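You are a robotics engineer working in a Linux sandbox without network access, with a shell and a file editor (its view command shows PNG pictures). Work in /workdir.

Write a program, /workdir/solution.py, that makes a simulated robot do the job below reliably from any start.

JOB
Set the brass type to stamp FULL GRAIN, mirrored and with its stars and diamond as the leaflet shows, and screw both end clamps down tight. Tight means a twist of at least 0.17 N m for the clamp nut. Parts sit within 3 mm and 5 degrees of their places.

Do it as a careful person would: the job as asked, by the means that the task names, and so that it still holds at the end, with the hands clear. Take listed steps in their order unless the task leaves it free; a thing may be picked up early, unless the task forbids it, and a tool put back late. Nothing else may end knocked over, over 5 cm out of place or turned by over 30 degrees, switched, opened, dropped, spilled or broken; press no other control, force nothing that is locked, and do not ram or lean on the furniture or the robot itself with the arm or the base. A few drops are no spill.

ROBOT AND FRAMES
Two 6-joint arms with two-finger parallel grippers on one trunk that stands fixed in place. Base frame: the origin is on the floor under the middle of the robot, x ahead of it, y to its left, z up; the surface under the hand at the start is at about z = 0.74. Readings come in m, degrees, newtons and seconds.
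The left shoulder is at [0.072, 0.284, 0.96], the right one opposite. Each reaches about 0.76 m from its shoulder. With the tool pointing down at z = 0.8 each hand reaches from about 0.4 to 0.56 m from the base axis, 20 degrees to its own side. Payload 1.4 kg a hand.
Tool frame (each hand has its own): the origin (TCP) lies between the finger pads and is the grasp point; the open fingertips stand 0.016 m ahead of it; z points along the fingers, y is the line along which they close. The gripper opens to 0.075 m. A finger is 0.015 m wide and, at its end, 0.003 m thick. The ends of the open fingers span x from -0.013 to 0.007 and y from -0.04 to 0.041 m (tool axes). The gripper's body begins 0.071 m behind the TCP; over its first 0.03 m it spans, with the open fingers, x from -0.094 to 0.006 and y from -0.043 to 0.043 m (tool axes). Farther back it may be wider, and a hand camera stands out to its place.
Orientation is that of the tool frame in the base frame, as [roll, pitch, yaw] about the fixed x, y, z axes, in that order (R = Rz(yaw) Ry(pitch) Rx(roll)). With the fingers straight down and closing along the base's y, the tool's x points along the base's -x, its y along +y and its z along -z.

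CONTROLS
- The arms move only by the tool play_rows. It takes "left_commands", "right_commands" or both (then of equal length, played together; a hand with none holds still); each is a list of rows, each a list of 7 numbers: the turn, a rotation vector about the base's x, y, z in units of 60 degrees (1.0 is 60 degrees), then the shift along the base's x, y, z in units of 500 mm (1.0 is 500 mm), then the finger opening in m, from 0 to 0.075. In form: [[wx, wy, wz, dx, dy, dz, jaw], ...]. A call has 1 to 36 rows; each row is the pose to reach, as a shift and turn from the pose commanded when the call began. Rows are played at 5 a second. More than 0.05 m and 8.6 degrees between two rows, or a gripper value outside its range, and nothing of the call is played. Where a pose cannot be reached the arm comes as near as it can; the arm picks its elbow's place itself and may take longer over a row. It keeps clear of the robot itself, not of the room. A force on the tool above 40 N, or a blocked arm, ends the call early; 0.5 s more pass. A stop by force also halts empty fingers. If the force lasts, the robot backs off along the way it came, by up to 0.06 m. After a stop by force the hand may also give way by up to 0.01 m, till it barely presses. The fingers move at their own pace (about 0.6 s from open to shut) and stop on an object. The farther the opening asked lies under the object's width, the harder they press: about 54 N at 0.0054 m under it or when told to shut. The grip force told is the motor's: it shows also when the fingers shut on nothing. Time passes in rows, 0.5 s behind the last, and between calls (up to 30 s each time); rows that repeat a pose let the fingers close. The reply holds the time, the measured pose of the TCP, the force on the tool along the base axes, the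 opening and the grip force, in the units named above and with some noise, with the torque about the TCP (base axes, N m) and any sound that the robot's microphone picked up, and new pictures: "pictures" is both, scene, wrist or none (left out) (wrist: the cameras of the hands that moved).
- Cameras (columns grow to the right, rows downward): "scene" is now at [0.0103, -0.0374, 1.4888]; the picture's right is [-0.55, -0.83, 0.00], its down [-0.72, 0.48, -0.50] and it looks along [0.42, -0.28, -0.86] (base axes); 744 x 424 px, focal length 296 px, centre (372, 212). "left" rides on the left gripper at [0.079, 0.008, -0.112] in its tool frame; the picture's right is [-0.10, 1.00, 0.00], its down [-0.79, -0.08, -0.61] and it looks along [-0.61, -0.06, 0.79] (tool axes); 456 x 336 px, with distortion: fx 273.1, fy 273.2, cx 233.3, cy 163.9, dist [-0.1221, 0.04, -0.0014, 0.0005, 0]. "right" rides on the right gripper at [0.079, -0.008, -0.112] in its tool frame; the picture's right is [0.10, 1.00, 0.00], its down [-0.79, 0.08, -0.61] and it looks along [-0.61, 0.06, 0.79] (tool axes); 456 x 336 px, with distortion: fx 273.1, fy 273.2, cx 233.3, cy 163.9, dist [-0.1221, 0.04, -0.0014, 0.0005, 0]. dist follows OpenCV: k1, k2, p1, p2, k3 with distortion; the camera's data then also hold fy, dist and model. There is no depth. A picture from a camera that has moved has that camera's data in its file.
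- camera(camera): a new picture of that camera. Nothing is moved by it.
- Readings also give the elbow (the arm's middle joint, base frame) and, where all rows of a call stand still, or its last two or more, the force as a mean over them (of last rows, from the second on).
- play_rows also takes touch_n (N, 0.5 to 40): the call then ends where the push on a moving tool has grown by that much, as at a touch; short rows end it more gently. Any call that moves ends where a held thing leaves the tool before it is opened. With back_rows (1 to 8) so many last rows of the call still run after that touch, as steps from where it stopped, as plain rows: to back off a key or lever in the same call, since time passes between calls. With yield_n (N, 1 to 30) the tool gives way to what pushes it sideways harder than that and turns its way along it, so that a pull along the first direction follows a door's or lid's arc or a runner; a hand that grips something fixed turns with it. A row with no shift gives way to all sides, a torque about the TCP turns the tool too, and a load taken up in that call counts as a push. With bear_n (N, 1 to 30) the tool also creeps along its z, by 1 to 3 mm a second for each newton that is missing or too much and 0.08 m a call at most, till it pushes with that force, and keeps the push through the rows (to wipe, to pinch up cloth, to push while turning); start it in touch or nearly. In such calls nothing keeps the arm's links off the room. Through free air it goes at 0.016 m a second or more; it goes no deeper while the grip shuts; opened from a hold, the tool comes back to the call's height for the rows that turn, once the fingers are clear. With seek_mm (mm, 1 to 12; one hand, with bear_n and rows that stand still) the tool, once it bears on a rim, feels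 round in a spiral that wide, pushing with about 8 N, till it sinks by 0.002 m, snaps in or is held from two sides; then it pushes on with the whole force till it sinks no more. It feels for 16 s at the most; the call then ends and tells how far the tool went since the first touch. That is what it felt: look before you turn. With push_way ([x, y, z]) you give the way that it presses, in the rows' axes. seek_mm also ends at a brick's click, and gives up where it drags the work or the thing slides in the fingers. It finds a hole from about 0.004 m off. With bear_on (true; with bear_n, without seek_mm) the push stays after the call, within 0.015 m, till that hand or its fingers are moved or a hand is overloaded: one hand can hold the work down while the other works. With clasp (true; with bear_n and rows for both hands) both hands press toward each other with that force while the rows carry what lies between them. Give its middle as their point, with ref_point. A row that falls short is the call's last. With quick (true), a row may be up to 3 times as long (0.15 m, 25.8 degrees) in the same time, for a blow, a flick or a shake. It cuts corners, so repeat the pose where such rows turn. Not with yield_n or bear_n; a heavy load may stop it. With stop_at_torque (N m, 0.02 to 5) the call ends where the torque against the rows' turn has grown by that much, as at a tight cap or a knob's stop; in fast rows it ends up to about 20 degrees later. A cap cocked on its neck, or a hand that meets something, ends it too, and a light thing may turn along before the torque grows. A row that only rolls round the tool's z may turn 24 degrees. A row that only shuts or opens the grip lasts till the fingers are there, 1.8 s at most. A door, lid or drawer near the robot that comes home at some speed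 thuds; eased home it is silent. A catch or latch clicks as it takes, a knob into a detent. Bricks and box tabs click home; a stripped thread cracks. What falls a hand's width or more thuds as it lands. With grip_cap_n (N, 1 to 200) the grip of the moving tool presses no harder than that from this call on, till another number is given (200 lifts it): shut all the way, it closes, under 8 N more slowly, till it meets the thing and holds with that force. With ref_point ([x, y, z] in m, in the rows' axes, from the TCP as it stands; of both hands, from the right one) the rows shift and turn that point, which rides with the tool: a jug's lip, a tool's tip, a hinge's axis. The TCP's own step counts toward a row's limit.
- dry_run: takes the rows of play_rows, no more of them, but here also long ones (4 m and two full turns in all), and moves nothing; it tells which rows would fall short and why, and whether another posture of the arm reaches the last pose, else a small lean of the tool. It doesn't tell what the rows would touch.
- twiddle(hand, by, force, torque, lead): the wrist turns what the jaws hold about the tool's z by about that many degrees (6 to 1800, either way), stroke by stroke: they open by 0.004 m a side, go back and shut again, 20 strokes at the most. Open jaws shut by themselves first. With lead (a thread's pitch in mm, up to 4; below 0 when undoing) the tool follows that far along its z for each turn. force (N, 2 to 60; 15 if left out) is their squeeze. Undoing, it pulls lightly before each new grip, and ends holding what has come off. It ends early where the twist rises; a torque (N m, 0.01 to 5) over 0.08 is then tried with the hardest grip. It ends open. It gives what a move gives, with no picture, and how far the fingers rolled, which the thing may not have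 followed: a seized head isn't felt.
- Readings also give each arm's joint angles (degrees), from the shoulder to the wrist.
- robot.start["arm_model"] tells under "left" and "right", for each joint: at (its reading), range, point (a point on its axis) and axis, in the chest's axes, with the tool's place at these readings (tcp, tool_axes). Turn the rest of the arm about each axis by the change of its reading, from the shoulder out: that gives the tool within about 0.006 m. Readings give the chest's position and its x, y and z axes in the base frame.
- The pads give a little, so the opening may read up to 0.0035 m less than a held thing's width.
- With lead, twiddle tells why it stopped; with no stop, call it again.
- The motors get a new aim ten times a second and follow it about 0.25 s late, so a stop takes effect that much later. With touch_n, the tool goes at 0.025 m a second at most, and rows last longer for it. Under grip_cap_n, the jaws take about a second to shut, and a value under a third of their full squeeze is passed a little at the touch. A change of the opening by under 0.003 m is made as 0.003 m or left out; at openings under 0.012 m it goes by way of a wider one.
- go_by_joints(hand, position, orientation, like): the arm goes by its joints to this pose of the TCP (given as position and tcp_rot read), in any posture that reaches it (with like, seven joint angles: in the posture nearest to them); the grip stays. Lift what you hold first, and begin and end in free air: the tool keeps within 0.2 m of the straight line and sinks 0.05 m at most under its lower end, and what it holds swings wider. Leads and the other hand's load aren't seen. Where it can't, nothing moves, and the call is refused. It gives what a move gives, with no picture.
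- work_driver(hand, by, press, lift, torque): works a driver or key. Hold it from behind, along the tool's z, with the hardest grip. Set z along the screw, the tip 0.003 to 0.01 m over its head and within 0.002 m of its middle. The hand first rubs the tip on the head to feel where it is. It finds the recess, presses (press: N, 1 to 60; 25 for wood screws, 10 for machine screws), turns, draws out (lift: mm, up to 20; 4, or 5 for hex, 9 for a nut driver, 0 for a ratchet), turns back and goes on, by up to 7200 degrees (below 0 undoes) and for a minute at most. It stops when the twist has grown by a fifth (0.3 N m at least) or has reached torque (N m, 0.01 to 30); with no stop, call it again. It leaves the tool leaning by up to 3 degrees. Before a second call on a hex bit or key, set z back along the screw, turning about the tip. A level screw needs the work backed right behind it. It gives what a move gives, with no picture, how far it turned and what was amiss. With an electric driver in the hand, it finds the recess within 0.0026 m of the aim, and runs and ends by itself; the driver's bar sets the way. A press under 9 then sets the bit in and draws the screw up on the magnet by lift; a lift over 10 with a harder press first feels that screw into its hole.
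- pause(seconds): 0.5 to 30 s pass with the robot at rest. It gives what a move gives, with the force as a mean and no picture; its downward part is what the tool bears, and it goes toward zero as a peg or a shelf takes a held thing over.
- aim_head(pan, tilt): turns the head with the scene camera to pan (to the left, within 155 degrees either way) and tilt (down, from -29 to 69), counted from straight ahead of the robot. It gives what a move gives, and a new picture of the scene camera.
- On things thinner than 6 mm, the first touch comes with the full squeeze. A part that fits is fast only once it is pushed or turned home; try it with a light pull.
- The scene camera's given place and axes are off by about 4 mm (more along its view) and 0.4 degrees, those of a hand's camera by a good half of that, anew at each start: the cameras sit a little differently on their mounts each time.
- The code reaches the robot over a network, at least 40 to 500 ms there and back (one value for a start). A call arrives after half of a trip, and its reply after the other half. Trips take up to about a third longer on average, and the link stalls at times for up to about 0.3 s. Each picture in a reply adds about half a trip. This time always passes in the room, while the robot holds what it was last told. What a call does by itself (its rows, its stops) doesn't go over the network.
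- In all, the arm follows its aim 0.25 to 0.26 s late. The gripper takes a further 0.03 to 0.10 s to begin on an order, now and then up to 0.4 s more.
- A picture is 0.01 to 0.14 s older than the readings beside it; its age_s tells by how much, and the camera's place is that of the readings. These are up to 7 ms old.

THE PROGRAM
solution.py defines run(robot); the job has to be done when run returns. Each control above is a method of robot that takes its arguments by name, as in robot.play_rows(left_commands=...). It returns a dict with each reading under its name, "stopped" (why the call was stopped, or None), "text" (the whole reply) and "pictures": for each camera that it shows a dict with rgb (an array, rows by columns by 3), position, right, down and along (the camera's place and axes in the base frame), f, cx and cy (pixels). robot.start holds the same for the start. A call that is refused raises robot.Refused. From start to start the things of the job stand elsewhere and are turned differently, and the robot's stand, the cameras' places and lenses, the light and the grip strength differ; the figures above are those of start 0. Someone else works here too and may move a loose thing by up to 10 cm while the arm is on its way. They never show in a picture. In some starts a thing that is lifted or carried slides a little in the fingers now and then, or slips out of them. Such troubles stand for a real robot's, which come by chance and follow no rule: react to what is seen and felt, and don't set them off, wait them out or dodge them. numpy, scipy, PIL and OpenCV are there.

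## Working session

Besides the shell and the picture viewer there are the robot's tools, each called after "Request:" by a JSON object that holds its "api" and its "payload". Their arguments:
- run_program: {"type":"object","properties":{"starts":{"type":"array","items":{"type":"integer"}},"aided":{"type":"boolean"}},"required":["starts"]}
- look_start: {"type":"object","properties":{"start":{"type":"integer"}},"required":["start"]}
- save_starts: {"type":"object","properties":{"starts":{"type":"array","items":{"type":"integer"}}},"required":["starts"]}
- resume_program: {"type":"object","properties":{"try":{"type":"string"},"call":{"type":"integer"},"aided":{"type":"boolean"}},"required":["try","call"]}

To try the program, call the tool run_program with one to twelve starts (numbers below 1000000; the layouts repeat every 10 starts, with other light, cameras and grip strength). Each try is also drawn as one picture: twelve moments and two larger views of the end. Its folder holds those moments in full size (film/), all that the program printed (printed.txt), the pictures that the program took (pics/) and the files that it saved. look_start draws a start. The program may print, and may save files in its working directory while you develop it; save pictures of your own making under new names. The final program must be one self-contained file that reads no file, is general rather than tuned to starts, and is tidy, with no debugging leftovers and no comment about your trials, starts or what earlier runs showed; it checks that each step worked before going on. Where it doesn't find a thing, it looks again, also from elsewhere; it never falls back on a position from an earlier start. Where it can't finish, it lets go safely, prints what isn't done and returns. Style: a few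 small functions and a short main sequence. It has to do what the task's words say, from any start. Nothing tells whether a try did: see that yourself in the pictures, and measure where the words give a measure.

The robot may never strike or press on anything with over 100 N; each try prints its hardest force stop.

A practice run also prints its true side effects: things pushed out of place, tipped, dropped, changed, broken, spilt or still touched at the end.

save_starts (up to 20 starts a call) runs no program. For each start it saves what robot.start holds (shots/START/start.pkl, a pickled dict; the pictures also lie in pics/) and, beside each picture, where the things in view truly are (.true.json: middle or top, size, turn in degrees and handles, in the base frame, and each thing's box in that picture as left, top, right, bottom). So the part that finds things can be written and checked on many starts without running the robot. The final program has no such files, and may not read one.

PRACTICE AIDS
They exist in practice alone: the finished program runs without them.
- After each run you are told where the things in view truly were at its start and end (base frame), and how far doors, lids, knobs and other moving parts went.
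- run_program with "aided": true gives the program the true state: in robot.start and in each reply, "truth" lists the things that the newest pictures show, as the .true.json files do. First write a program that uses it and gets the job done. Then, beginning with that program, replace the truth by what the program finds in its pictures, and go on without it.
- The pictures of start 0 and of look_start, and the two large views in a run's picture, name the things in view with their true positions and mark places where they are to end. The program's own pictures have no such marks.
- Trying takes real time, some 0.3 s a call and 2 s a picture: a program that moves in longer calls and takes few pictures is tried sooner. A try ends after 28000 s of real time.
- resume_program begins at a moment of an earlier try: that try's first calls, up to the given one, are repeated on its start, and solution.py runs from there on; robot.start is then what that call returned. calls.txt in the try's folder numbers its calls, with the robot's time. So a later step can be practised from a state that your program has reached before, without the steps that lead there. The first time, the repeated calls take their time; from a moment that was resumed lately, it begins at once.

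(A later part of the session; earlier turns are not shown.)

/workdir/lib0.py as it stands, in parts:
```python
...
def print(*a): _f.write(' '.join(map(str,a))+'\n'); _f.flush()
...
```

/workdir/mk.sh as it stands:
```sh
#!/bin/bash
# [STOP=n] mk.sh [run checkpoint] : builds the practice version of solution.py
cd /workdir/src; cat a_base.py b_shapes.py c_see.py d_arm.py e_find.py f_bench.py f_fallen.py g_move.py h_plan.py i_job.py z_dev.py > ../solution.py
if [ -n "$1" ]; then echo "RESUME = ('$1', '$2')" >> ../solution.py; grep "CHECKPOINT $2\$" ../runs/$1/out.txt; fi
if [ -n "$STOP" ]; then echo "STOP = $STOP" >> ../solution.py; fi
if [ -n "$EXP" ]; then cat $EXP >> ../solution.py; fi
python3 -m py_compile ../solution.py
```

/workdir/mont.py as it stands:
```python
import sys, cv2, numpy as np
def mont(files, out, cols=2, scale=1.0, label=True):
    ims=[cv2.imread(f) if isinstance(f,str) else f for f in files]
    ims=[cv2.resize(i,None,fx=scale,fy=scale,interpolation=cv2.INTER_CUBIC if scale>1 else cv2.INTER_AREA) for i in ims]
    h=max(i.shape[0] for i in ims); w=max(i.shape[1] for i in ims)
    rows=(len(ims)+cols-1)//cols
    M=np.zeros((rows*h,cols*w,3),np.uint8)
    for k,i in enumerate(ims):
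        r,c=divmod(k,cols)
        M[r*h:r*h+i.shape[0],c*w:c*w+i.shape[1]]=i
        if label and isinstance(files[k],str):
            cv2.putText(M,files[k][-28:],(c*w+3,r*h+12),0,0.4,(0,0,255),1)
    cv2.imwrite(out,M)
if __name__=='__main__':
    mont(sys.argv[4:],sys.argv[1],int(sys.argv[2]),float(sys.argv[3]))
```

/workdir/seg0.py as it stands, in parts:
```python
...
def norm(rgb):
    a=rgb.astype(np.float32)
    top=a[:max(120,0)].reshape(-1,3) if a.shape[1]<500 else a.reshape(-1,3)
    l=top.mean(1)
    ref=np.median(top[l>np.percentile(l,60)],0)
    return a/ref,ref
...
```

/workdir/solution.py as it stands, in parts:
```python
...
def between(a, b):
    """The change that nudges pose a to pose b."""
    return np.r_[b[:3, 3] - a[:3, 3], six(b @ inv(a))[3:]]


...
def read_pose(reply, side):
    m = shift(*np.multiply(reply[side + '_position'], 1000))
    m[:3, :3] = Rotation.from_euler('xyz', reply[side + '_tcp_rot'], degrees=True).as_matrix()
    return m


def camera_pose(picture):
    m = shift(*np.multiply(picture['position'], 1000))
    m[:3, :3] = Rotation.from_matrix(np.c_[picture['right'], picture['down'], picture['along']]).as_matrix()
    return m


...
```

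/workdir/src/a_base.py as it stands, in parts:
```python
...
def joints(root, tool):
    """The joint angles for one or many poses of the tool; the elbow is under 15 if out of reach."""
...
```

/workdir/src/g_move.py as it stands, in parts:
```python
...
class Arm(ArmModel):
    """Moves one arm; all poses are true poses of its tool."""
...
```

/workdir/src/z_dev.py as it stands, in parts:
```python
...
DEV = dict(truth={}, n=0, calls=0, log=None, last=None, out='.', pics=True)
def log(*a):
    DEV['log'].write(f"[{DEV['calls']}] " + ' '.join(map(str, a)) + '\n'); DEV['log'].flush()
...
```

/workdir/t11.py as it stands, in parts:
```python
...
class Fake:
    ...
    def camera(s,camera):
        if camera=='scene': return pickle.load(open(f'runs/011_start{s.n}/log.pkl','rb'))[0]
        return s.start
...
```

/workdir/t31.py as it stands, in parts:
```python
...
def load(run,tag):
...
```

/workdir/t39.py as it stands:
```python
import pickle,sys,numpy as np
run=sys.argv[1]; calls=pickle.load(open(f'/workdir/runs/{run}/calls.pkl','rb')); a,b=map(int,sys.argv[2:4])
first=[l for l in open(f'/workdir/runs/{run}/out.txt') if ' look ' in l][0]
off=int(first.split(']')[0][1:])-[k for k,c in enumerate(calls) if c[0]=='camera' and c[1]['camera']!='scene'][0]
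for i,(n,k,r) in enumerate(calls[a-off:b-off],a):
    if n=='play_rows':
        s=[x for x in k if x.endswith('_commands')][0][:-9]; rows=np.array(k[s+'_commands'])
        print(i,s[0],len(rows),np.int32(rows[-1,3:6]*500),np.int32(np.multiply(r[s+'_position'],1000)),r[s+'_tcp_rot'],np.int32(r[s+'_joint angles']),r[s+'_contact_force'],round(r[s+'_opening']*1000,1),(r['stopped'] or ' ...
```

View /workdir/v/a.png

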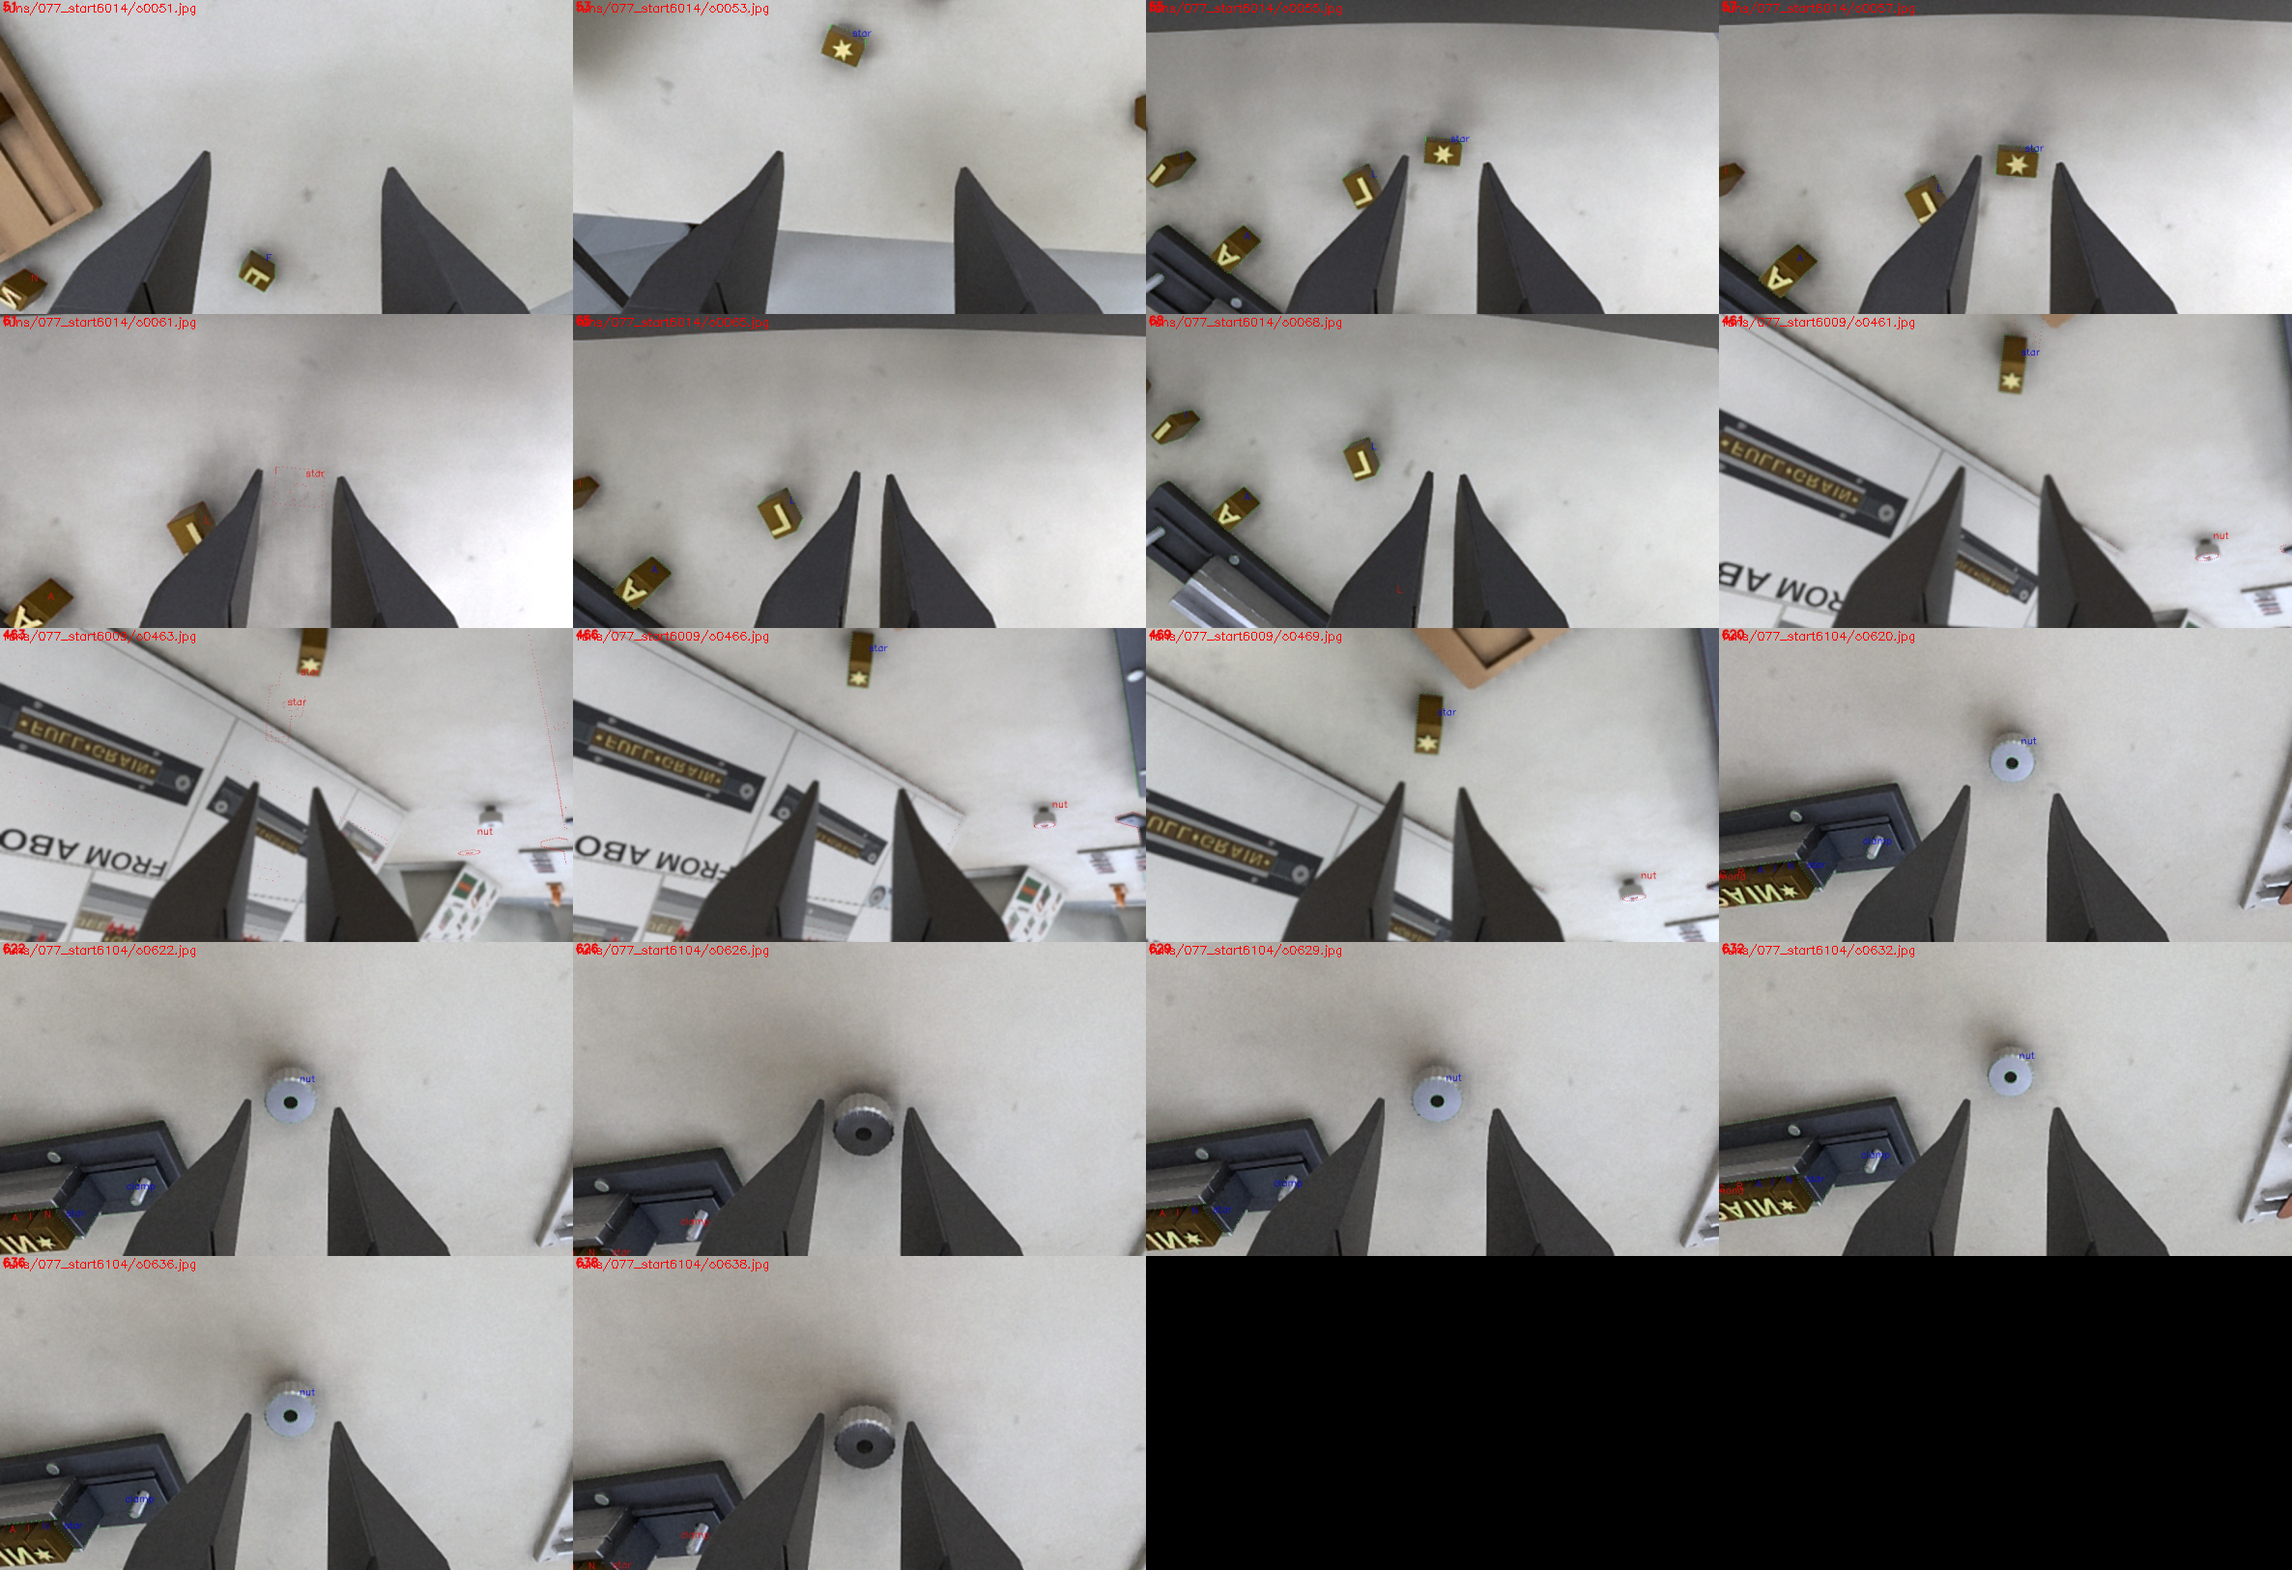

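```bash
cd /workdir && cat replay.py; cat src/z_dev.py; python3 t39.py 077_start6009 452 470; python3 mont.py v/a.png 3 0.7 runs/077_start6009/o0455.jpg runs/077_start6009/o0458.jpg runs/077_start6009/o0461.jpg runs/077_start6009/o0463.jpg runs/077_start6009/o0466.jpg runs/077_start6009/o0469.jpg
```

```text
import sys,pickle,os,types
os.makedirs('/workdir/rp',exist_ok=True); os.system('rm -f /workdir/rp/*')
m=types.ModuleType('S'); sys.modules['S']=m; exec(compile(open('/workdir/solution.py').read(),'/workdir/solution.py','exec'),m.__dict__)
m.DEV['out']='/workdir/rp'
m.run(None,pickle.load(open(f'/workdir/runs/{sys.argv[1]}/calls.pkl','rb'))[:int(sys.argv[2]) if len(sys.argv)>2 else None])

# ================================================================ development harness
import pickle, time, traceback, os, sys
np.set_printoptions(precision=2, suppress=True, linewidth=200)
DEV = dict(truth={}, n=0, calls=0, log=None, last=None, out='.', pics=True)
def log(*a):
    DEV['log'].write(f"[{DEV['calls']}] " + ' '.join(map(str, a)) + '\n'); DEV['log'].flush()
def tname(n):
    return {'end clamp': 'clamp', 'clamp nut': 'nut', 'star type': 'star', 'diamond type': 'diamond'}.get(n, n[7].upper() if n.startswith('letter') else n)
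def truth_pose(t):
    return shift(t['centre'][0] * 1000, t['centre'][1] * 1000, t['foot_top_z'][0] * 1000) @ spin(2, t['yaw'])
class Recorder:
    def __init__(s, robot, old=()):
        s.robot, s.calls, s.old, s.Refused = robot, [], list(old), getattr(robot, 'Refused', RuntimeError)
        s.start = s.old.pop(0)[2] if s.old else robot.start
        s.calls.append(('start', {}, dict(s.start)))
    def __getattr__(s, name):
        def f(**k):
            DEV['calls'] += 1
            if s.old:
                n, k0, r = s.old.pop(0)
                if n != name: raise SystemExit(f'replay mismatch {n} {name} at {DEV["calls"]}')
            elif s.robot is None: raise SystemExit('end of replay')
            else: r = dict(getattr(s.robot, name)(**k))
            s.calls.append((name, k, r))
            if r.get('truth'): DEV['last'] = r['truth']
            if r.get('stopped'): log('  STOPPED', name, r['stopped'])
            return r
        return f
def overlay(view, things, s=2):
    im = np.clip(view.colour * .6, 0, 1)[:250, :, ::-1] ** (1 / 2.2)
    im = cv2.resize((im * 255).astype(np.uint8), None, fx=s, fy=s, interpolation=cv2.INTER_CUBIC)
    for t in things:
        if t.arm not in (None, view.arm) or t.name in ('chest', 'surroundings'): continue
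        P = view.relative(t, t.belief.x)
        for u in edges(view, t.shape, P, view.bodies(things, t))[0]:
            cv2.circle(im, tuple(((u + .5) * s - .5).round().astype(int)), 0, (0, 255, 0) if t.seen else (0, 0, 255), -1)
        m = apply(P, t.shape.middle)
        if m[2] > 30 and t.shape.radius < 40: cv2.putText(im, t.name, tuple(np.int32(view.pixels(m[None])[0] * s + (14, -14))), 0, .5, (255, 0, 0) if t.seen else (0, 0, 255), 1)
    cv2.putText(im, str(DEV['calls']), (4, 16), 0, .6, (0, 0, 255), 2)
    return im
def versus(thing, truths):
    if thing.name not in PARTS: return ''
    P = thing.arm.tool @ thing.at() if thing.arm else thing.at()
    mid = apply(P, np.array([0, 0, {'nut': 11, 'clamp': 17}.get(thing.name, 11.5)]))
    c = [(norm(d), d, t) for t in truths or () if tname(t['name']) == thing.name for d in [mid - np.multiply(t['centre'], 1000)]]
    if not c: return ''
    _, d, t = min(c, key=lambda c: c[0]); p = PERIOD[thing.name]
    return f"({d[0]:.1f},{d[1]:.1f},{d[2]:.1f},y{(heading(P) - t['yaw'] + p / 2) % p - p / 2:.0f},t{np.degrees(np.arccos(min(1, P[2, 2]))):.0f}/{t['tilt']})"
_observe = Bench.observe
def observe(self, view):
    t0, old = time.process_time(), list(self.things)
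    _observe(self, view)
    log('look', view.arm.side, f'{time.process_time() - t0:.1f}s', ' '.join(('+' if t not in old else '') + t.name + ('*' if t.arm else '') + ('' if t.seen else '?') + versus(t, DEV['last']) for t in self.things if t.seen is not None and (t.seen is False or t not in old or t.arm or t.name == 'holder' or DEV.get('all'))),
        *['-' + t.name for t in old if t not in self.things])
    if DEV['pics']: cv2.imwrite(f"{DEV['out']}/o{DEV['calls']:04d}.jpg", overlay(view, self.things))
Bench.observe = observe
def report(job):
    H = job.bench.holder.at()
    for t in job.bench.things: log(t.name, six(inv(H) @ t.at()))
    for a in job.arms: log(a.side, a.belief.x[a.slots])
RESUME = STOP = None
def checkpoint(job, tag=None):
    B, tag = job.bench, tag or len(job.placed)
    things = [dict(vars(t), belief=None, shape=[k for k, v in SHAPES.items() if v is t.shape][0], arm=t.arm and t.arm.side, base=bool(t.base)) for t in B.things]
    arms = [{k: v for k, v in vars(a).items() if k not in ('belief', 'robot', 'bench', 'reply', 'held')} for a in job.arms]
    pickle.dump((B.belief.x, B.belief.cov, B.hints, things, arms, job.placed, DEV['calls']), open(f"{DEV['out']}/ck{tag}.pkl", 'wb'))
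    log('CHECKPOINT', tag)
    if tag == STOP: raise KeyError('stop')
_recover = Job.recover
def recover(job):
    checkpoint(job, f"t{DEV['calls']}")
    _recover(job)
Job.recover = recover
def restore(job):
    if not RESUME: return False
    B = job.bench
    B.belief.x, B.belief.cov, B.hints, things, arms, job.placed, DEV['calls'] = pickle.load(open(f'/workdir/runs/{RESUME[0]}/ck{RESUME[1]}.pkl', 'rb'))
    B.things = []
    for a, d in zip(job.arms, arms): vars(a).update(d)
    for d in things:
        t = Thing.__new__(Thing); vars(t).update(d); t.belief, t.shape = B.belief, SHAPES[t.shape or t.name]; B.things.append(t)
        if t.arm:
            t.arm = job.arms[t.arm == 'left']; t.arm.held = t
            if t.arm.opening < 2 or 'left the tool' in (job.robot.start.get('stopped') or ''): B.lose(t); t.arm.held = None
    B.holder = B.named('holder')[0]; job.able = [a for a in job.arms if a.calibrated]
    for t in B.things: t.base = B.holder if t.base else None
    if 'experiment' in globals() and not experiment(job): raise KeyError('experiment over')
    if str(RESUME[1]).startswith('t'): _attempt(job, _recover, job)
    return True
_attempt = Job.attempt
def attempt(job, action, *arguments):
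    if action == job.prepare:
        job.placed, job.index = [], 0
        if restore(job): return
    if action != job.fit_part: return _attempt(job, action, *arguments)
    job.index += 1
    if job.index > len(job.placed):
        checkpoint(job)
        _attempt(job, action, *arguments)
        job.placed.append(arguments[0])
Job.attempt = attempt
_run = run
def run(robot, old=()):
    DEV['log'] = open(DEV['out'] + '/out.txt', 'w')
    rec = Recorder(robot, old)
    try: _run(rec)
    except Hopeless as e: log('HOPELESS', e); print('HOPELESS', e)
    except Exception: log(traceback.format_exc()[-700:]); print(traceback.format_exc()[-100:])
    finally:
        if robot is not None: pickle.dump(rec.calls, open('calls.pkl', 'wb'))
452 r 2 [0 0 0] [463 102 810] [-178.5, 30.4, -93.6] [ 42  62   0  50  43  70 -39] [4.1, 4.5, 2.9] 18.8  
453 r 2 [0 0 0] [461 101 809] [-178.6, 30.2, -93.7] [ 42  62   0  51  43  70 -39] [2.7, 3.9, 0.9] 29.8  
454 r 4 [ 0  0 29] [461  98 836] [-178.7, 29.7, -93.8] [ 42  60   0  47  48  70 -39] [-0.6, 0.5, -1.7] 29.8  
456 r 7 [ 151 -216  -10] [ 619 -118  831] [-178.3, 26.9, -139.3] [ 17  71   0  27  55  81 -21] [-4.3, -1.5, -0.8] 22.8  
457 r 1 [ -6   0 -14] [ 605 -120  809] [-179.8, 24.4, -140.7] [ 17  69   0  35  51  81 -20] [6.1, 1.8, -0.3] 22.8  
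459 r 2 [0 0 0] [ 606 -118  810] [-179.6, 24.9, -140.6] [ 17  68   0  36  51  81 -20] [4.9, 1.4, 0.3] 33.8  
460 r 4 [ 7  2 30] [ 613 -115  840] [-178.1, 27.6, -140.2] [ 17  66   0  36  51  81 -19] [5.3, 2.1, -0.7] 33.8  
462 r 2 [-22 -16 -14] [ 590 -132  826] [179.8, 37.6, -140.3] [ 14  48   0  76  20  74 -20] [3.5, 1.5, -0.5] 22.8  
464 r 2 [0 0 0] [ 590 -133  827] [179.9, 38.0, -140.3] [ 14  48   0  76  20  74 -20] [0.7, 0.4, -1.3] 33.8  
465 r 4 [ 0  0 29] [ 593 -132  857] [-179.9, 38.5, -140.2] [ 14  46   0  73  24  74 -20] [0.7, -0.4, -1.9] 33.8  
467 r 2 [ 20  15 -40] [ 616 -114  822] [-178.7, 27.8, -139.9] [ 17  67   0  37  48  80 -20] [-6.8, -2.2, -0.6] 22.8  
468 r 1 [-2 -2 -5] [ 611 -118  814] [-179.4, 25.6, -140.6] [ 17  69   0  34  52  81 -20] [-6.3, -2.8, 0.1] 22.8  
```

View /workdir/v/a.png

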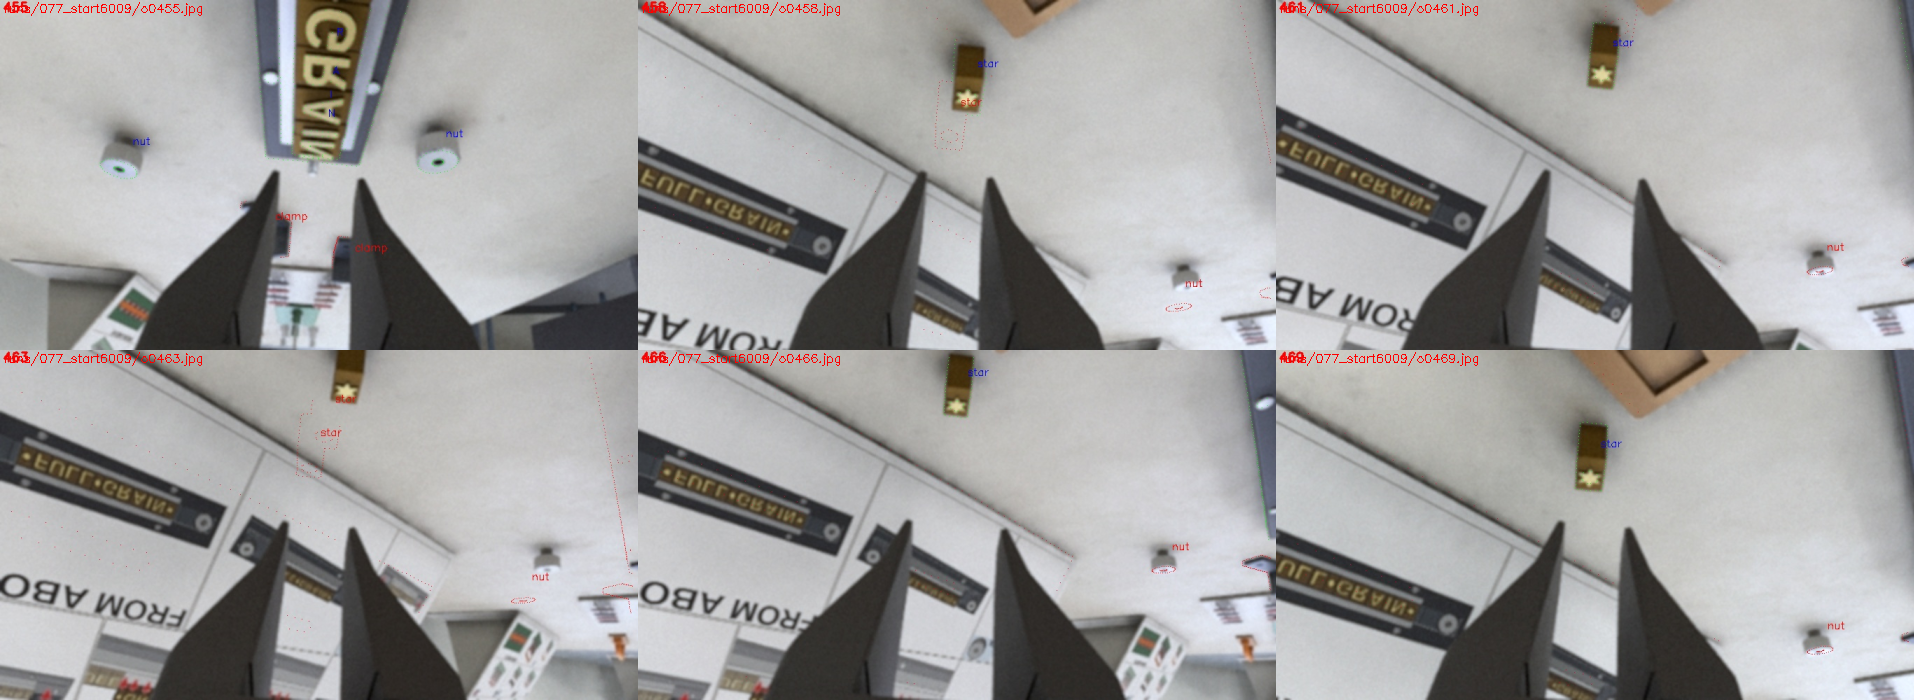

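```bash
cd /workdir && cat > t64.py <<'E'
import pickle,sys,types,numpy as np,glob
m=types.ModuleType('S'); sys.modules['S']=m; exec(compile(open('/workdir/solution.py').read(),'solution.py','exec'),m.__dict__)
from numpy.linalg import inv,norm
for run in sys.argv[1:]:
    calls=pickle.load(open(f'{run}/calls.pkl','rb'))
    s=calls[0][2]; last={'left':s,'right':s}
    mount={k:inv(m.read_pose(s,k))@m.camera_pose(s['pictures'][k]) for k in last}
    rows=[]
    for i,(n,k,r) in enumerate(calls):
        if n=='play_rows':
            side='left' if 'left_commands' in k else 'right'; last[side]=r; nrows=len(k[side+'_commands']); t=r['time']
        if n=='camera' and k['camera']!='scene':
            side=k['camera']; p=r['pictures'][side]
            d=m.between(m.read_pose(last[side],side),m.camera_pose(p)@inv(mount[side]))
            rows.append((i,norm(d[:3]),norm(d[3:]),nrows,p.get('age_s'),r.get('time',0)-t))
    if run==sys.argv[1]: print(sorted(r.keys()), sorted(p.keys()) ); print([k for n,k,r in calls if n=='camera'][0], sorted([r for n,k,r in calls if n=='camera'][0].keys()))
    a=np.array([[x if x is not None else np.nan for x in r] for r in rows],float)
    print(run,len(a),'shift pct',np.percentile(a[:,1],[50,90,99,100]).round(2),'turn',np.percentile(a[:,2],[50,90,99,100]).round(2),'age',np.nanpercentile(a[:,4],[0,50,100]),'dt',np.percentile(a[:,5],[0,50]).round(2))
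    print('   ',[(int(r[0]),round(r[1],1),round(r[2],1),int(r[3])) for r in a[np.argsort(-a[:,1])[:8]]])
E
python3 t64.py runs/077_start6009 runs/077_start60{14,27,33,45,51,56,60} runs/077_start61*
```

```text
['chest axes', 'chest position', 'head pan, tilt', "left joints allow a turn about the tool's z of", 'left_contact_force', 'left_elbow', 'left_ft_torque', 'left_grasp_force', 'left_joint angles', 'left_opening', 'left_position', 'left_tcp_rot', 'pictures', 'right_contact_force', 'right_elbow', 'right_ft_torque', 'right_grasp_force', 'right_joint angles', 'right_opening', 'right_position', 'right_tcp_rot', 'stopped', 'text', 'time'] ['age_s', 'along', 'cx', 'cy', 'dist', 'down', 'f', 'fy', 'model', 'position', 'rgb', 'right']
{'camera': 'scene'} ['pictures', 'stopped', 'taken', 'text']
runs/077_start6009 295 shift pct [0.77 1.72 2.33 2.8 ] turn [0.08 0.14 0.27 0.67] age [0.07 0.09 0.11] dt [-2369.  -1006.5]
    [(463, np.float64(2.8), np.float64(0.7), 2), (731, np.float64(2.8), np.float64(0.2), 2), (986, np.float64(2.5), np.float64(0.3), 29), (762, np.float64(2.3), np.float64(0.1), 20), (844, np.float64(2.3), np.float64(0.2), 29), (71, np.float64(2.2), np.float64(0.2), 5), (835, np.float64(2.2), np.float64(0.1), 29), (46, np.float64(2.2), np.float64(0.3), 17)]
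runs/077_start6014 223 shift pct [0.83 1.53 1.91 2.  ] turn [0.1  0.13 0.17 0.26] age [0.02 0.03 0.05] dt [-1944.7  -784.6]
    [(35, np.float64(2.0), np.float64(0.1), 4), (25, np.float64(1.9), np.float64(0.1), 6), (459, np.float64(1.9), np.float64(0.2), 14), (23, np.float64(1.9), np.float64(0.1), 8), (463, np.float64(1.9), np.float64(0.2), 4), (47, np.float64(1.8), np.float64(0.3), 25), (72, np.float64(1.8), np.float64(0.1), 25), (691, np.float64(1.8), np.float64(0.1), 29)]
runs/077_start6027 265 shift pct [0.82 1.51 2.26 2.55] turn [0.11 0.17 0.27 0.31] age [0.02 0.04 0.05] dt [-2181.9  -924. ]
    [(663, np.float64(2.5), np.float64(0.2), 6), (644, np.float64(2.4), np.float64(0.3), 14), (737, np.float64(2.3), np.float64(0.1), 29), (651, np.float64(2.3), np.float64(0.2), 3), (646, np.float64(2.1), np.float64(0.2), 17), (648, np.float64(2.1), np.float64(0.2), 17), (748, np.float64(2.1), np.float64(0.2), 29), (365, np.float64(2.0), np.float64(0.1), 4)]
runs/077_start6033 270 shift pct [0.86 1.93 2.35 2.45] turn [0.11 0.17 0.27 0.37] age [0.02 0.03 0.05] dt [-2135.5   -885.05]
    [(783, np.float64(2.5), np.float64(0.3), 7), (690, np.float64(2.4), np.float64(0.3), 27), (647, np.float64(2.4), np.float64(0.2), 26), (37, np.float64(2.3), np.float64(0.2), 1), (20, np.float64(2.3), np.float64(0.2), 6), (737, np.float64(2.3), np.float64(0.4), 27), (372, np.float64(2.2), np.float64(0.1), 29), (756, np.float64(2.2), np.float64(0.2), 27)]
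runs/077_start6045 235 shift pct [0.97 1.74 2.78 3.28] turn [0.11 0.17 0.24 0.3 ] age [0.09 0.1  0.12] dt [-2059.3  -840.8]
    [(678, np.float64(3.3), np.float64(0.2), 29), (456, np.float64(2.8), np.float64(0.2), 1), (633, np.float64(2.8), np.float64(0.2), 29), (660, np.float64(2.8), np.float64(0.2), 29), (18, np.float64(2.6), np.float64(0.2), 16), (687, np.float64(2.5), np.float64(0.2), 29), (616, np.float64(2.5), np.float64(0.2), 29), (650, np.float64(2.4), np.float64(0.2), 29)]
runs/077_start6051 241 shift pct [0.82 2.15 2.63 2.78] turn [0.13 0.19 0.23 0.3 ] age [0.02 0.04 0.05] dt [-1936.   -800.6]
    [(576, np.float64(2.8), np.float64(0.2), 3), (594, np.float64(2.6), np.float64(0.2), 14), (20, np.float64(2.6), np.float64(0.2), 5), (654, np.float64(2.6), np.float64(0.2), 29), (22, np.float64(2.6), np.float64(0.1), 2), (672, np.float64(2.5), np.float64(0.2), 29), (681, np.float64(2.5), np.float64(0.2), 29), (692, np.float64(2.5), np.float64(0.2), 29)]
runs/077_start6056 249 shift pct [0.84 2.08 2.68 3.1 ] turn [0.09 0.14 0.25 0.38] age [0.02 0.04 0.05] dt [-2394.2 -1010.2]
    [(43, np.float64(3.1), np.float64(0.4), 18), (25, np.float64(2.9), np.float64(0.3), 2), (678, np.float64(2.7), np.float64(0.1), 29), (729, np.float64(2.6), np.float64(0.2), 23), (720, np.float64(2.6), np.float64(0.1), 29), (539, np.float64(2.5), np.float64(0.1), 17), (710, np.float64(2.4), np.float64(0.1), 29), (659, np.float64(2.4), np.float64(0.1), 29)]
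runs/077_start6060 249 shift pct [0.88 1.51 1.95 2.03] turn [0.07 0.11 0.2  0.26] age [0.01 0.03 0.05] dt [-1841.   -712.8]
    [(55, np.float64(2.0), np.float64(0.1), 2), (828, np.float64(2.0), np.float64(0.1), 29), (20, np.float64(2.0), np.float64(0.1), 1), (180, np.float64(1.9), np.float64(0.1), 14), (23, np.float64(1.8), np.float64(0.0), 4), (121, np.float64(1.8), np.float64(0.0), 5), (98, np.float64(1.7), np.float64(0.0), 6), (509, np.float64(1.7), np.float64(0.1), 1)]
runs/077_start6104 221 shift pct [0.88 1.64 2.2  2.81] turn [0.1  0.18 0.22 0.3 ] age [0.02 0.04 0.05] dt [-1753.1  -723.8]
    [(50, np.float64(2.8), np.float64(0.3), 2), (782, np.float64(2.3), np.float64(0.2), 15), (52, np.float64(2.2), np.float64(0.1), 8), (48, np.float64(2.2), np.float64(0.2), 25), (455, np.float64(2.1), np.float64(0.2), 3), (82, np.float64(2.1), np.float64(0.2), 2), (85, np.float64(2.0), np.float64(0.1), 14), (21, np.float64(2.0), np.float64(0.1), 3)]
runs/077_start6108 248 shift pct [0.76 1.65 2.31 2.98] turn [0.11 0.17 0.26 0.36] age [0.02 0.04 0.06] dt [-2072.3  -844.7]
    [(730, np.float64(3.0), np.float64(0.3), 29), (599, np.float64(2.4), np.float64(0.4), 5), (32, np.float64(2.3), np.float64(0.2), 5), (628, np.float64(2.3), np.float64(0.2), 26), (632, np.float64(2.2), np.float64(0.1), 17), (738, np.float64(2.2), np.float64(0.2), 29), (630, np.float64(2.2), np.float64(0.1), 17), (636, np.float64(2.2), np.float64(0.1), 3)]
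```

```bash
cd /workdir && cat > t65.py <<'E'
import pickle,sys
calls=pickle.load(open(f'runs/{sys.argv[1]}/calls.pkl','rb'))
for i in range(int(sys.argv[2]),int(sys.argv[3])):
    n,k,r=calls[i]
    if n=='camera': print(i,n,r['taken'],r['pictures'][k['camera']]['age_s'],r['pictures'][k['camera']]['position'],r['text'][:200].replace('\n',' | '))
    else: print(i,n,len(list(k.values())[0]),r['time'],r['right_position'],r['stopped'])
E
python3 t65.py 077_start6009 453 471
```

```text
453 play_rows 2 1005.1 [0.4619, 0.1012, 0.8091] None
454 play_rows 4 1006.5 [0.4615, 0.0987, 0.8363] None
455 camera  0.104 [ 0.4586 -0.0269  0.8939] taken
456 play_rows 7 1013.3 [0.6196, -0.1182, 0.8316] None
457 play_rows 1 1014.2 [0.6058, -0.12, 0.809] None
458 camera  0.101 [ 0.5182 -0.2017  0.8783] taken
459 play_rows 2 1017.6 [0.6069, -0.1188, 0.8106] None
460 play_rows 4 1019.1 [0.6137, -0.1156, 0.8408] None
461 camera  0.088 [ 0.5226 -0.1977  0.9026] taken
462 play_rows 2 1024.2 [0.5903, -0.1325, 0.8262] None
463 camera  0.085 [ 0.4962 -0.2229  0.8677] taken
464 play_rows 2 1026.3 [0.5908, -0.133, 0.8275] None
465 play_rows 4 1027.8 [0.5936, -0.1327, 0.8574] None
466 camera  0.102 [ 0.4977 -0.2237  0.8951] taken
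467 play_rows 2 1032.4 [0.6162, -0.1145, 0.8228] None
468 play_rows 1 1033.3 [0.6118, -0.1189, 0.8146] None
469 camera  0.101 [ 0.524  -0.201   0.8809] taken
470 play_rows 16 1038.3 [0.6189, -0.1169, 0.796] None
```

```bash
cd /workdir && sed -n 455,461p runs/077_start6009/calls.txt | cut -c1-200; cat > solution.py <<'E'
import pickle
def run(robot):
    out=[]
    for k in range(3):
        out.append(robot.camera(camera='right')['pictures']['right'])
    r=robot.pause(seconds=2); print(r['right_position'], r['right_tcp_rot'])
    out.append(robot.camera(camera='right')['pictures']['right'])
    for p in out: print(p['age_s'],p['position'],p['along'])
E
```

```text
455 1006.7 s camera
456 1013.3 s play_rows
457 1014.2 s play_rows
458 1014.4 s camera
459 1017.6 s play_rows
460 1019.1 s play_rows
461 1019.3 s camera
```

Request:
{"api": "resume_program", "payload": {"try": "077_start6009", "call": 457}}

```text
start 6009: the program ran to its end; ended at 1018 s after 5 calls; force stops 0; side effects: none; picture: runs/078_start6009/film.png
truly, at the start (base frame, m): star type middle [0.613, -0.129, 0.752], turned 134.0 degrees; letter f type middle [0.381, -0.212, 0.752], turned -94.0 degrees; letter l type middle [0.354, -0.114, 0.752], turned -10.0 degrees; letter l type middle [0.538, -0.357, 0.752], turned -114.0 degrees; diamond type middle [0.621, 0.113, 0.752], turned 149.0 degrees; letter g type middle [0.572, 0.042, 0.752], turned -166.0 degrees; letter r type middle [0.636, -0.18, 0.752], turned -79.0 degrees; letter a type middle [0.333, -0.014, 0.752], turned -124.0 degrees; letter i type middle [0.49, -0.348, 0.752], turned 121.0 degrees; letter n type middle [0.546, -0.057, 0.752], turned 66.0 degrees; star type middle [0.616, -0.318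, 0.752], turned -19.0 degrees; end clamp middle [0.427, 0.336, 0.757], turned -90.0 degrees; end clamp middle [0.505, 0.272, 0.757], turned -61.0 degrees; clamp nut middle [0.596, 0.179, 0.751], turned -20.0 degrees; clamp nut middle [0.398, 0.14, 0.751], turned -130.0 degrees; letter o type middle [0.438, -0.184, 0.761], turned -90.0 degrees
truly, at the end (base frame, m): star type middle [0.613, -0.129, 0.752], turned 134.0 degrees; letter f type middle [0.47, -0.03, 0.786], turned -90.0 degrees; letter u type middle [0.47, -0.017, 0.786], turned -90.0 degrees; letter l type middle [0.47, 0.01, 0.786], turned -90.0 degrees; letter l type middle [0.47, -0.003, 0.786], turned -90.0 degrees; diamond type middle [0.47, 0.022, 0.786], turned 90.0 degrees; letter g type middle [0.47, 0.035, 0.786], turned -90.0 degrees; letter r type middle [0.47, 0.05, 0.786], turned -90.0 degrees; letter a type middle [0.47, 0.068, 0.786], turned -90.0 degrees; letter i type middle [0.47, 0.081, 0.786], turned -90.0 degrees; letter n type middle [0.47, 0.092, 0.786], turned 90.0 degrees; star type middle [0.47, -0.043, 0.786], turned 90.0 degrees; end clamp middle [0.427, 0.336, 0.757], turned -90.0 degrees; end clamp middle [0.505, 0.272, 0.757], turned -61.0 degrees; clamp nut middle [0.596, 0.179, 0.751], turned -20.0 degrees; clamp nut middle [0.398, 0.14, 0.751], turned -130.0 degrees
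[0.6072, -0.1186, 0.811] [-179.5, 25.0, -140.5]
0.091 [ 0.518  -0.2017  0.8775] [ 0.6435  0.6018 -0.4732]
0.103 [ 0.5209 -0.201   0.8797] [ 0.6529  0.6048 -0.456 ]
0.082 [ 0.5209 -0.201   0.8797] [ 0.6529  0.6049 -0.456 ]
0.098 [ 0.5196 -0.2007  0.8786] [ 0.6498  0.6048 -0.4604]
```

```bash
cd /workdir && ./mk.sh; ls runs/078_start6009/pics | tail; python3 mont.py v/a.png 3 1.2 runs/077_start6009/pics/458_right.png $(ls runs/078_start6009/pics/*right.png | tail -4)
```

```text
511_right.json
511_right.png
512_right.json
512_right.png
513_right.json
513_right.png
515_right.json
515_right.png[ WARN:0@0.006] global loadsave.cpp:275 findDecoder imread_('runs/077_start6009/pics/458_right.png'): can't open/read file: check file path/integrity
Traceback (most recent call last):
  File "/workdir/mont.py", line 15, in <module>
    mont(sys.argv[4:],sys.argv[1],int(sys.argv[2]),float(sys.argv[3]))
    ~~~~^^^^^^^^^^^^^^^^^^^^^^^^^^^^^^^^^^^^^^^^^^^^^^^^^^^^^^^^^^^^^^
  File "/workdir/mont.py", line 4, in mont
    ims=[cv2.resize(i,None,fx=scale,fy=scale,interpolation=cv2.INTER_CUBIC if scale>1 else cv2.INTER_AREA) for i in ims]
         ~~~~~~~~~~^^^^^^^^^^^^^^^^^^^^^^^^^^^^^^^^^^^^^^^^^^^^^^^^^^^^^^^^^^^^^^^^^^^^^^^^^^^^^^^^^^^^^^^
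cv2.error: OpenCV(4.12.0) /io/opencv/modules/imgproc/src/resize.cpp:4208: error: (-215:Assertion failed) !ssize.empty() in function 'resize'
```

View /workdir/v/a.png

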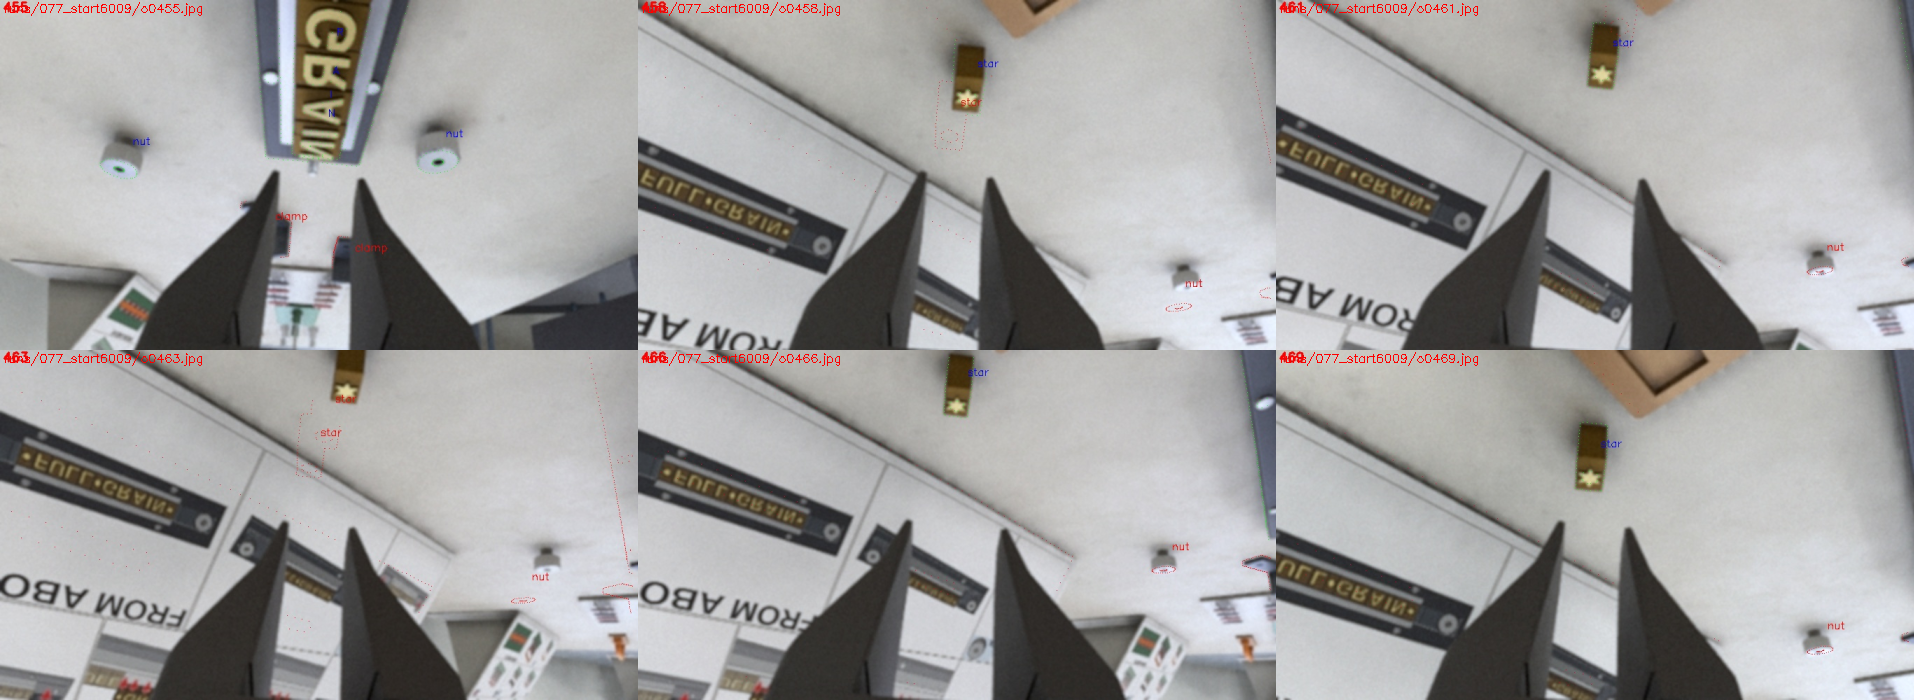

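```bash
cd /workdir && python3 mont.py v/a.png 4 1.0 $(ls runs/078_start6009/pics/*right.png | tail -4); python3 - <<'E'
import cv2,numpy as np,glob
for f in sorted(glob.glob('/workdir/runs/078_start6009/pics/*right.png'))[-4:]:
    im=cv2.imread(f).astype(int)[:110,190:280]; m=(im[...,2]-im[...,0]>35); print(f[-13:],np.argwhere(m).mean(0).round(1))
E
```

```text
511_right.png [46.1 58.8]
512_right.png [63.4 57. ]
513_right.png [48.9 57.1]
515_right.png [36.9 53.4]
```

View /workdir/v/a.png

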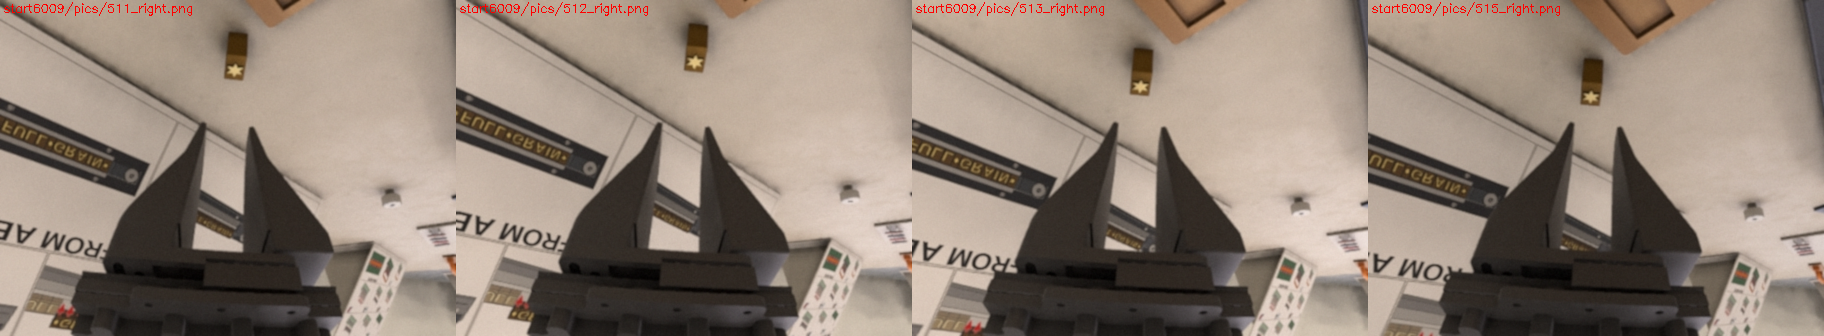

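```bash
cd /workdir && cat > src/x_sway.py <<'E'

_look, _play = Arm.look, Arm.play
def play(self, readings, **o):
    f = sys._getframe(1); names = []
    while f and len(names) < 2: names.append(f.f_code.co_name); f = f.f_back
    ch = between(([self.reading] + list(readings))[-2], readings[-1])
    DEV['move'] = (names, len(readings), round(norm(ch[:3])), round(norm(ch[3:])))
    return _play(self, readings, **o)
Arm.play = play
def look(self):
    ims = []
    for wait in 0, .5, 1.5:
        if wait: self.robot.pause(seconds=wait)
        ims.append(np.float32(cv2.cvtColor(self.robot.camera(camera=self.side)['pictures'][self.side]['rgb'], cv2.COLOR_RGB2GRAY))[:120])
    w = cv2.createHanningWindow(ims[0].shape[::-1], cv2.CV_32F)
    log('SWAY', DEV.get('move'), [round(float(norm(cv2.phaseCorrelate(im.copy(), ims[-1].copy(), w)[0])), 1) for im in ims[:2]], joints(self.root, self.reading).round())
    return _look(self)
Arm.look = look
E
STOP=1 EXP=x_sway.py ./mk.sh; tail -3 solution.py
```

```text
    log('SWAY', DEV.get('move'), [round(float(norm(cv2.phaseCorrelate(im.copy(), ims[-1].copy(), w)[0])), 1) for im in ims[:2]], joints(self.root, self.reading).round())
    return _look(self)
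Arm.look = look
```

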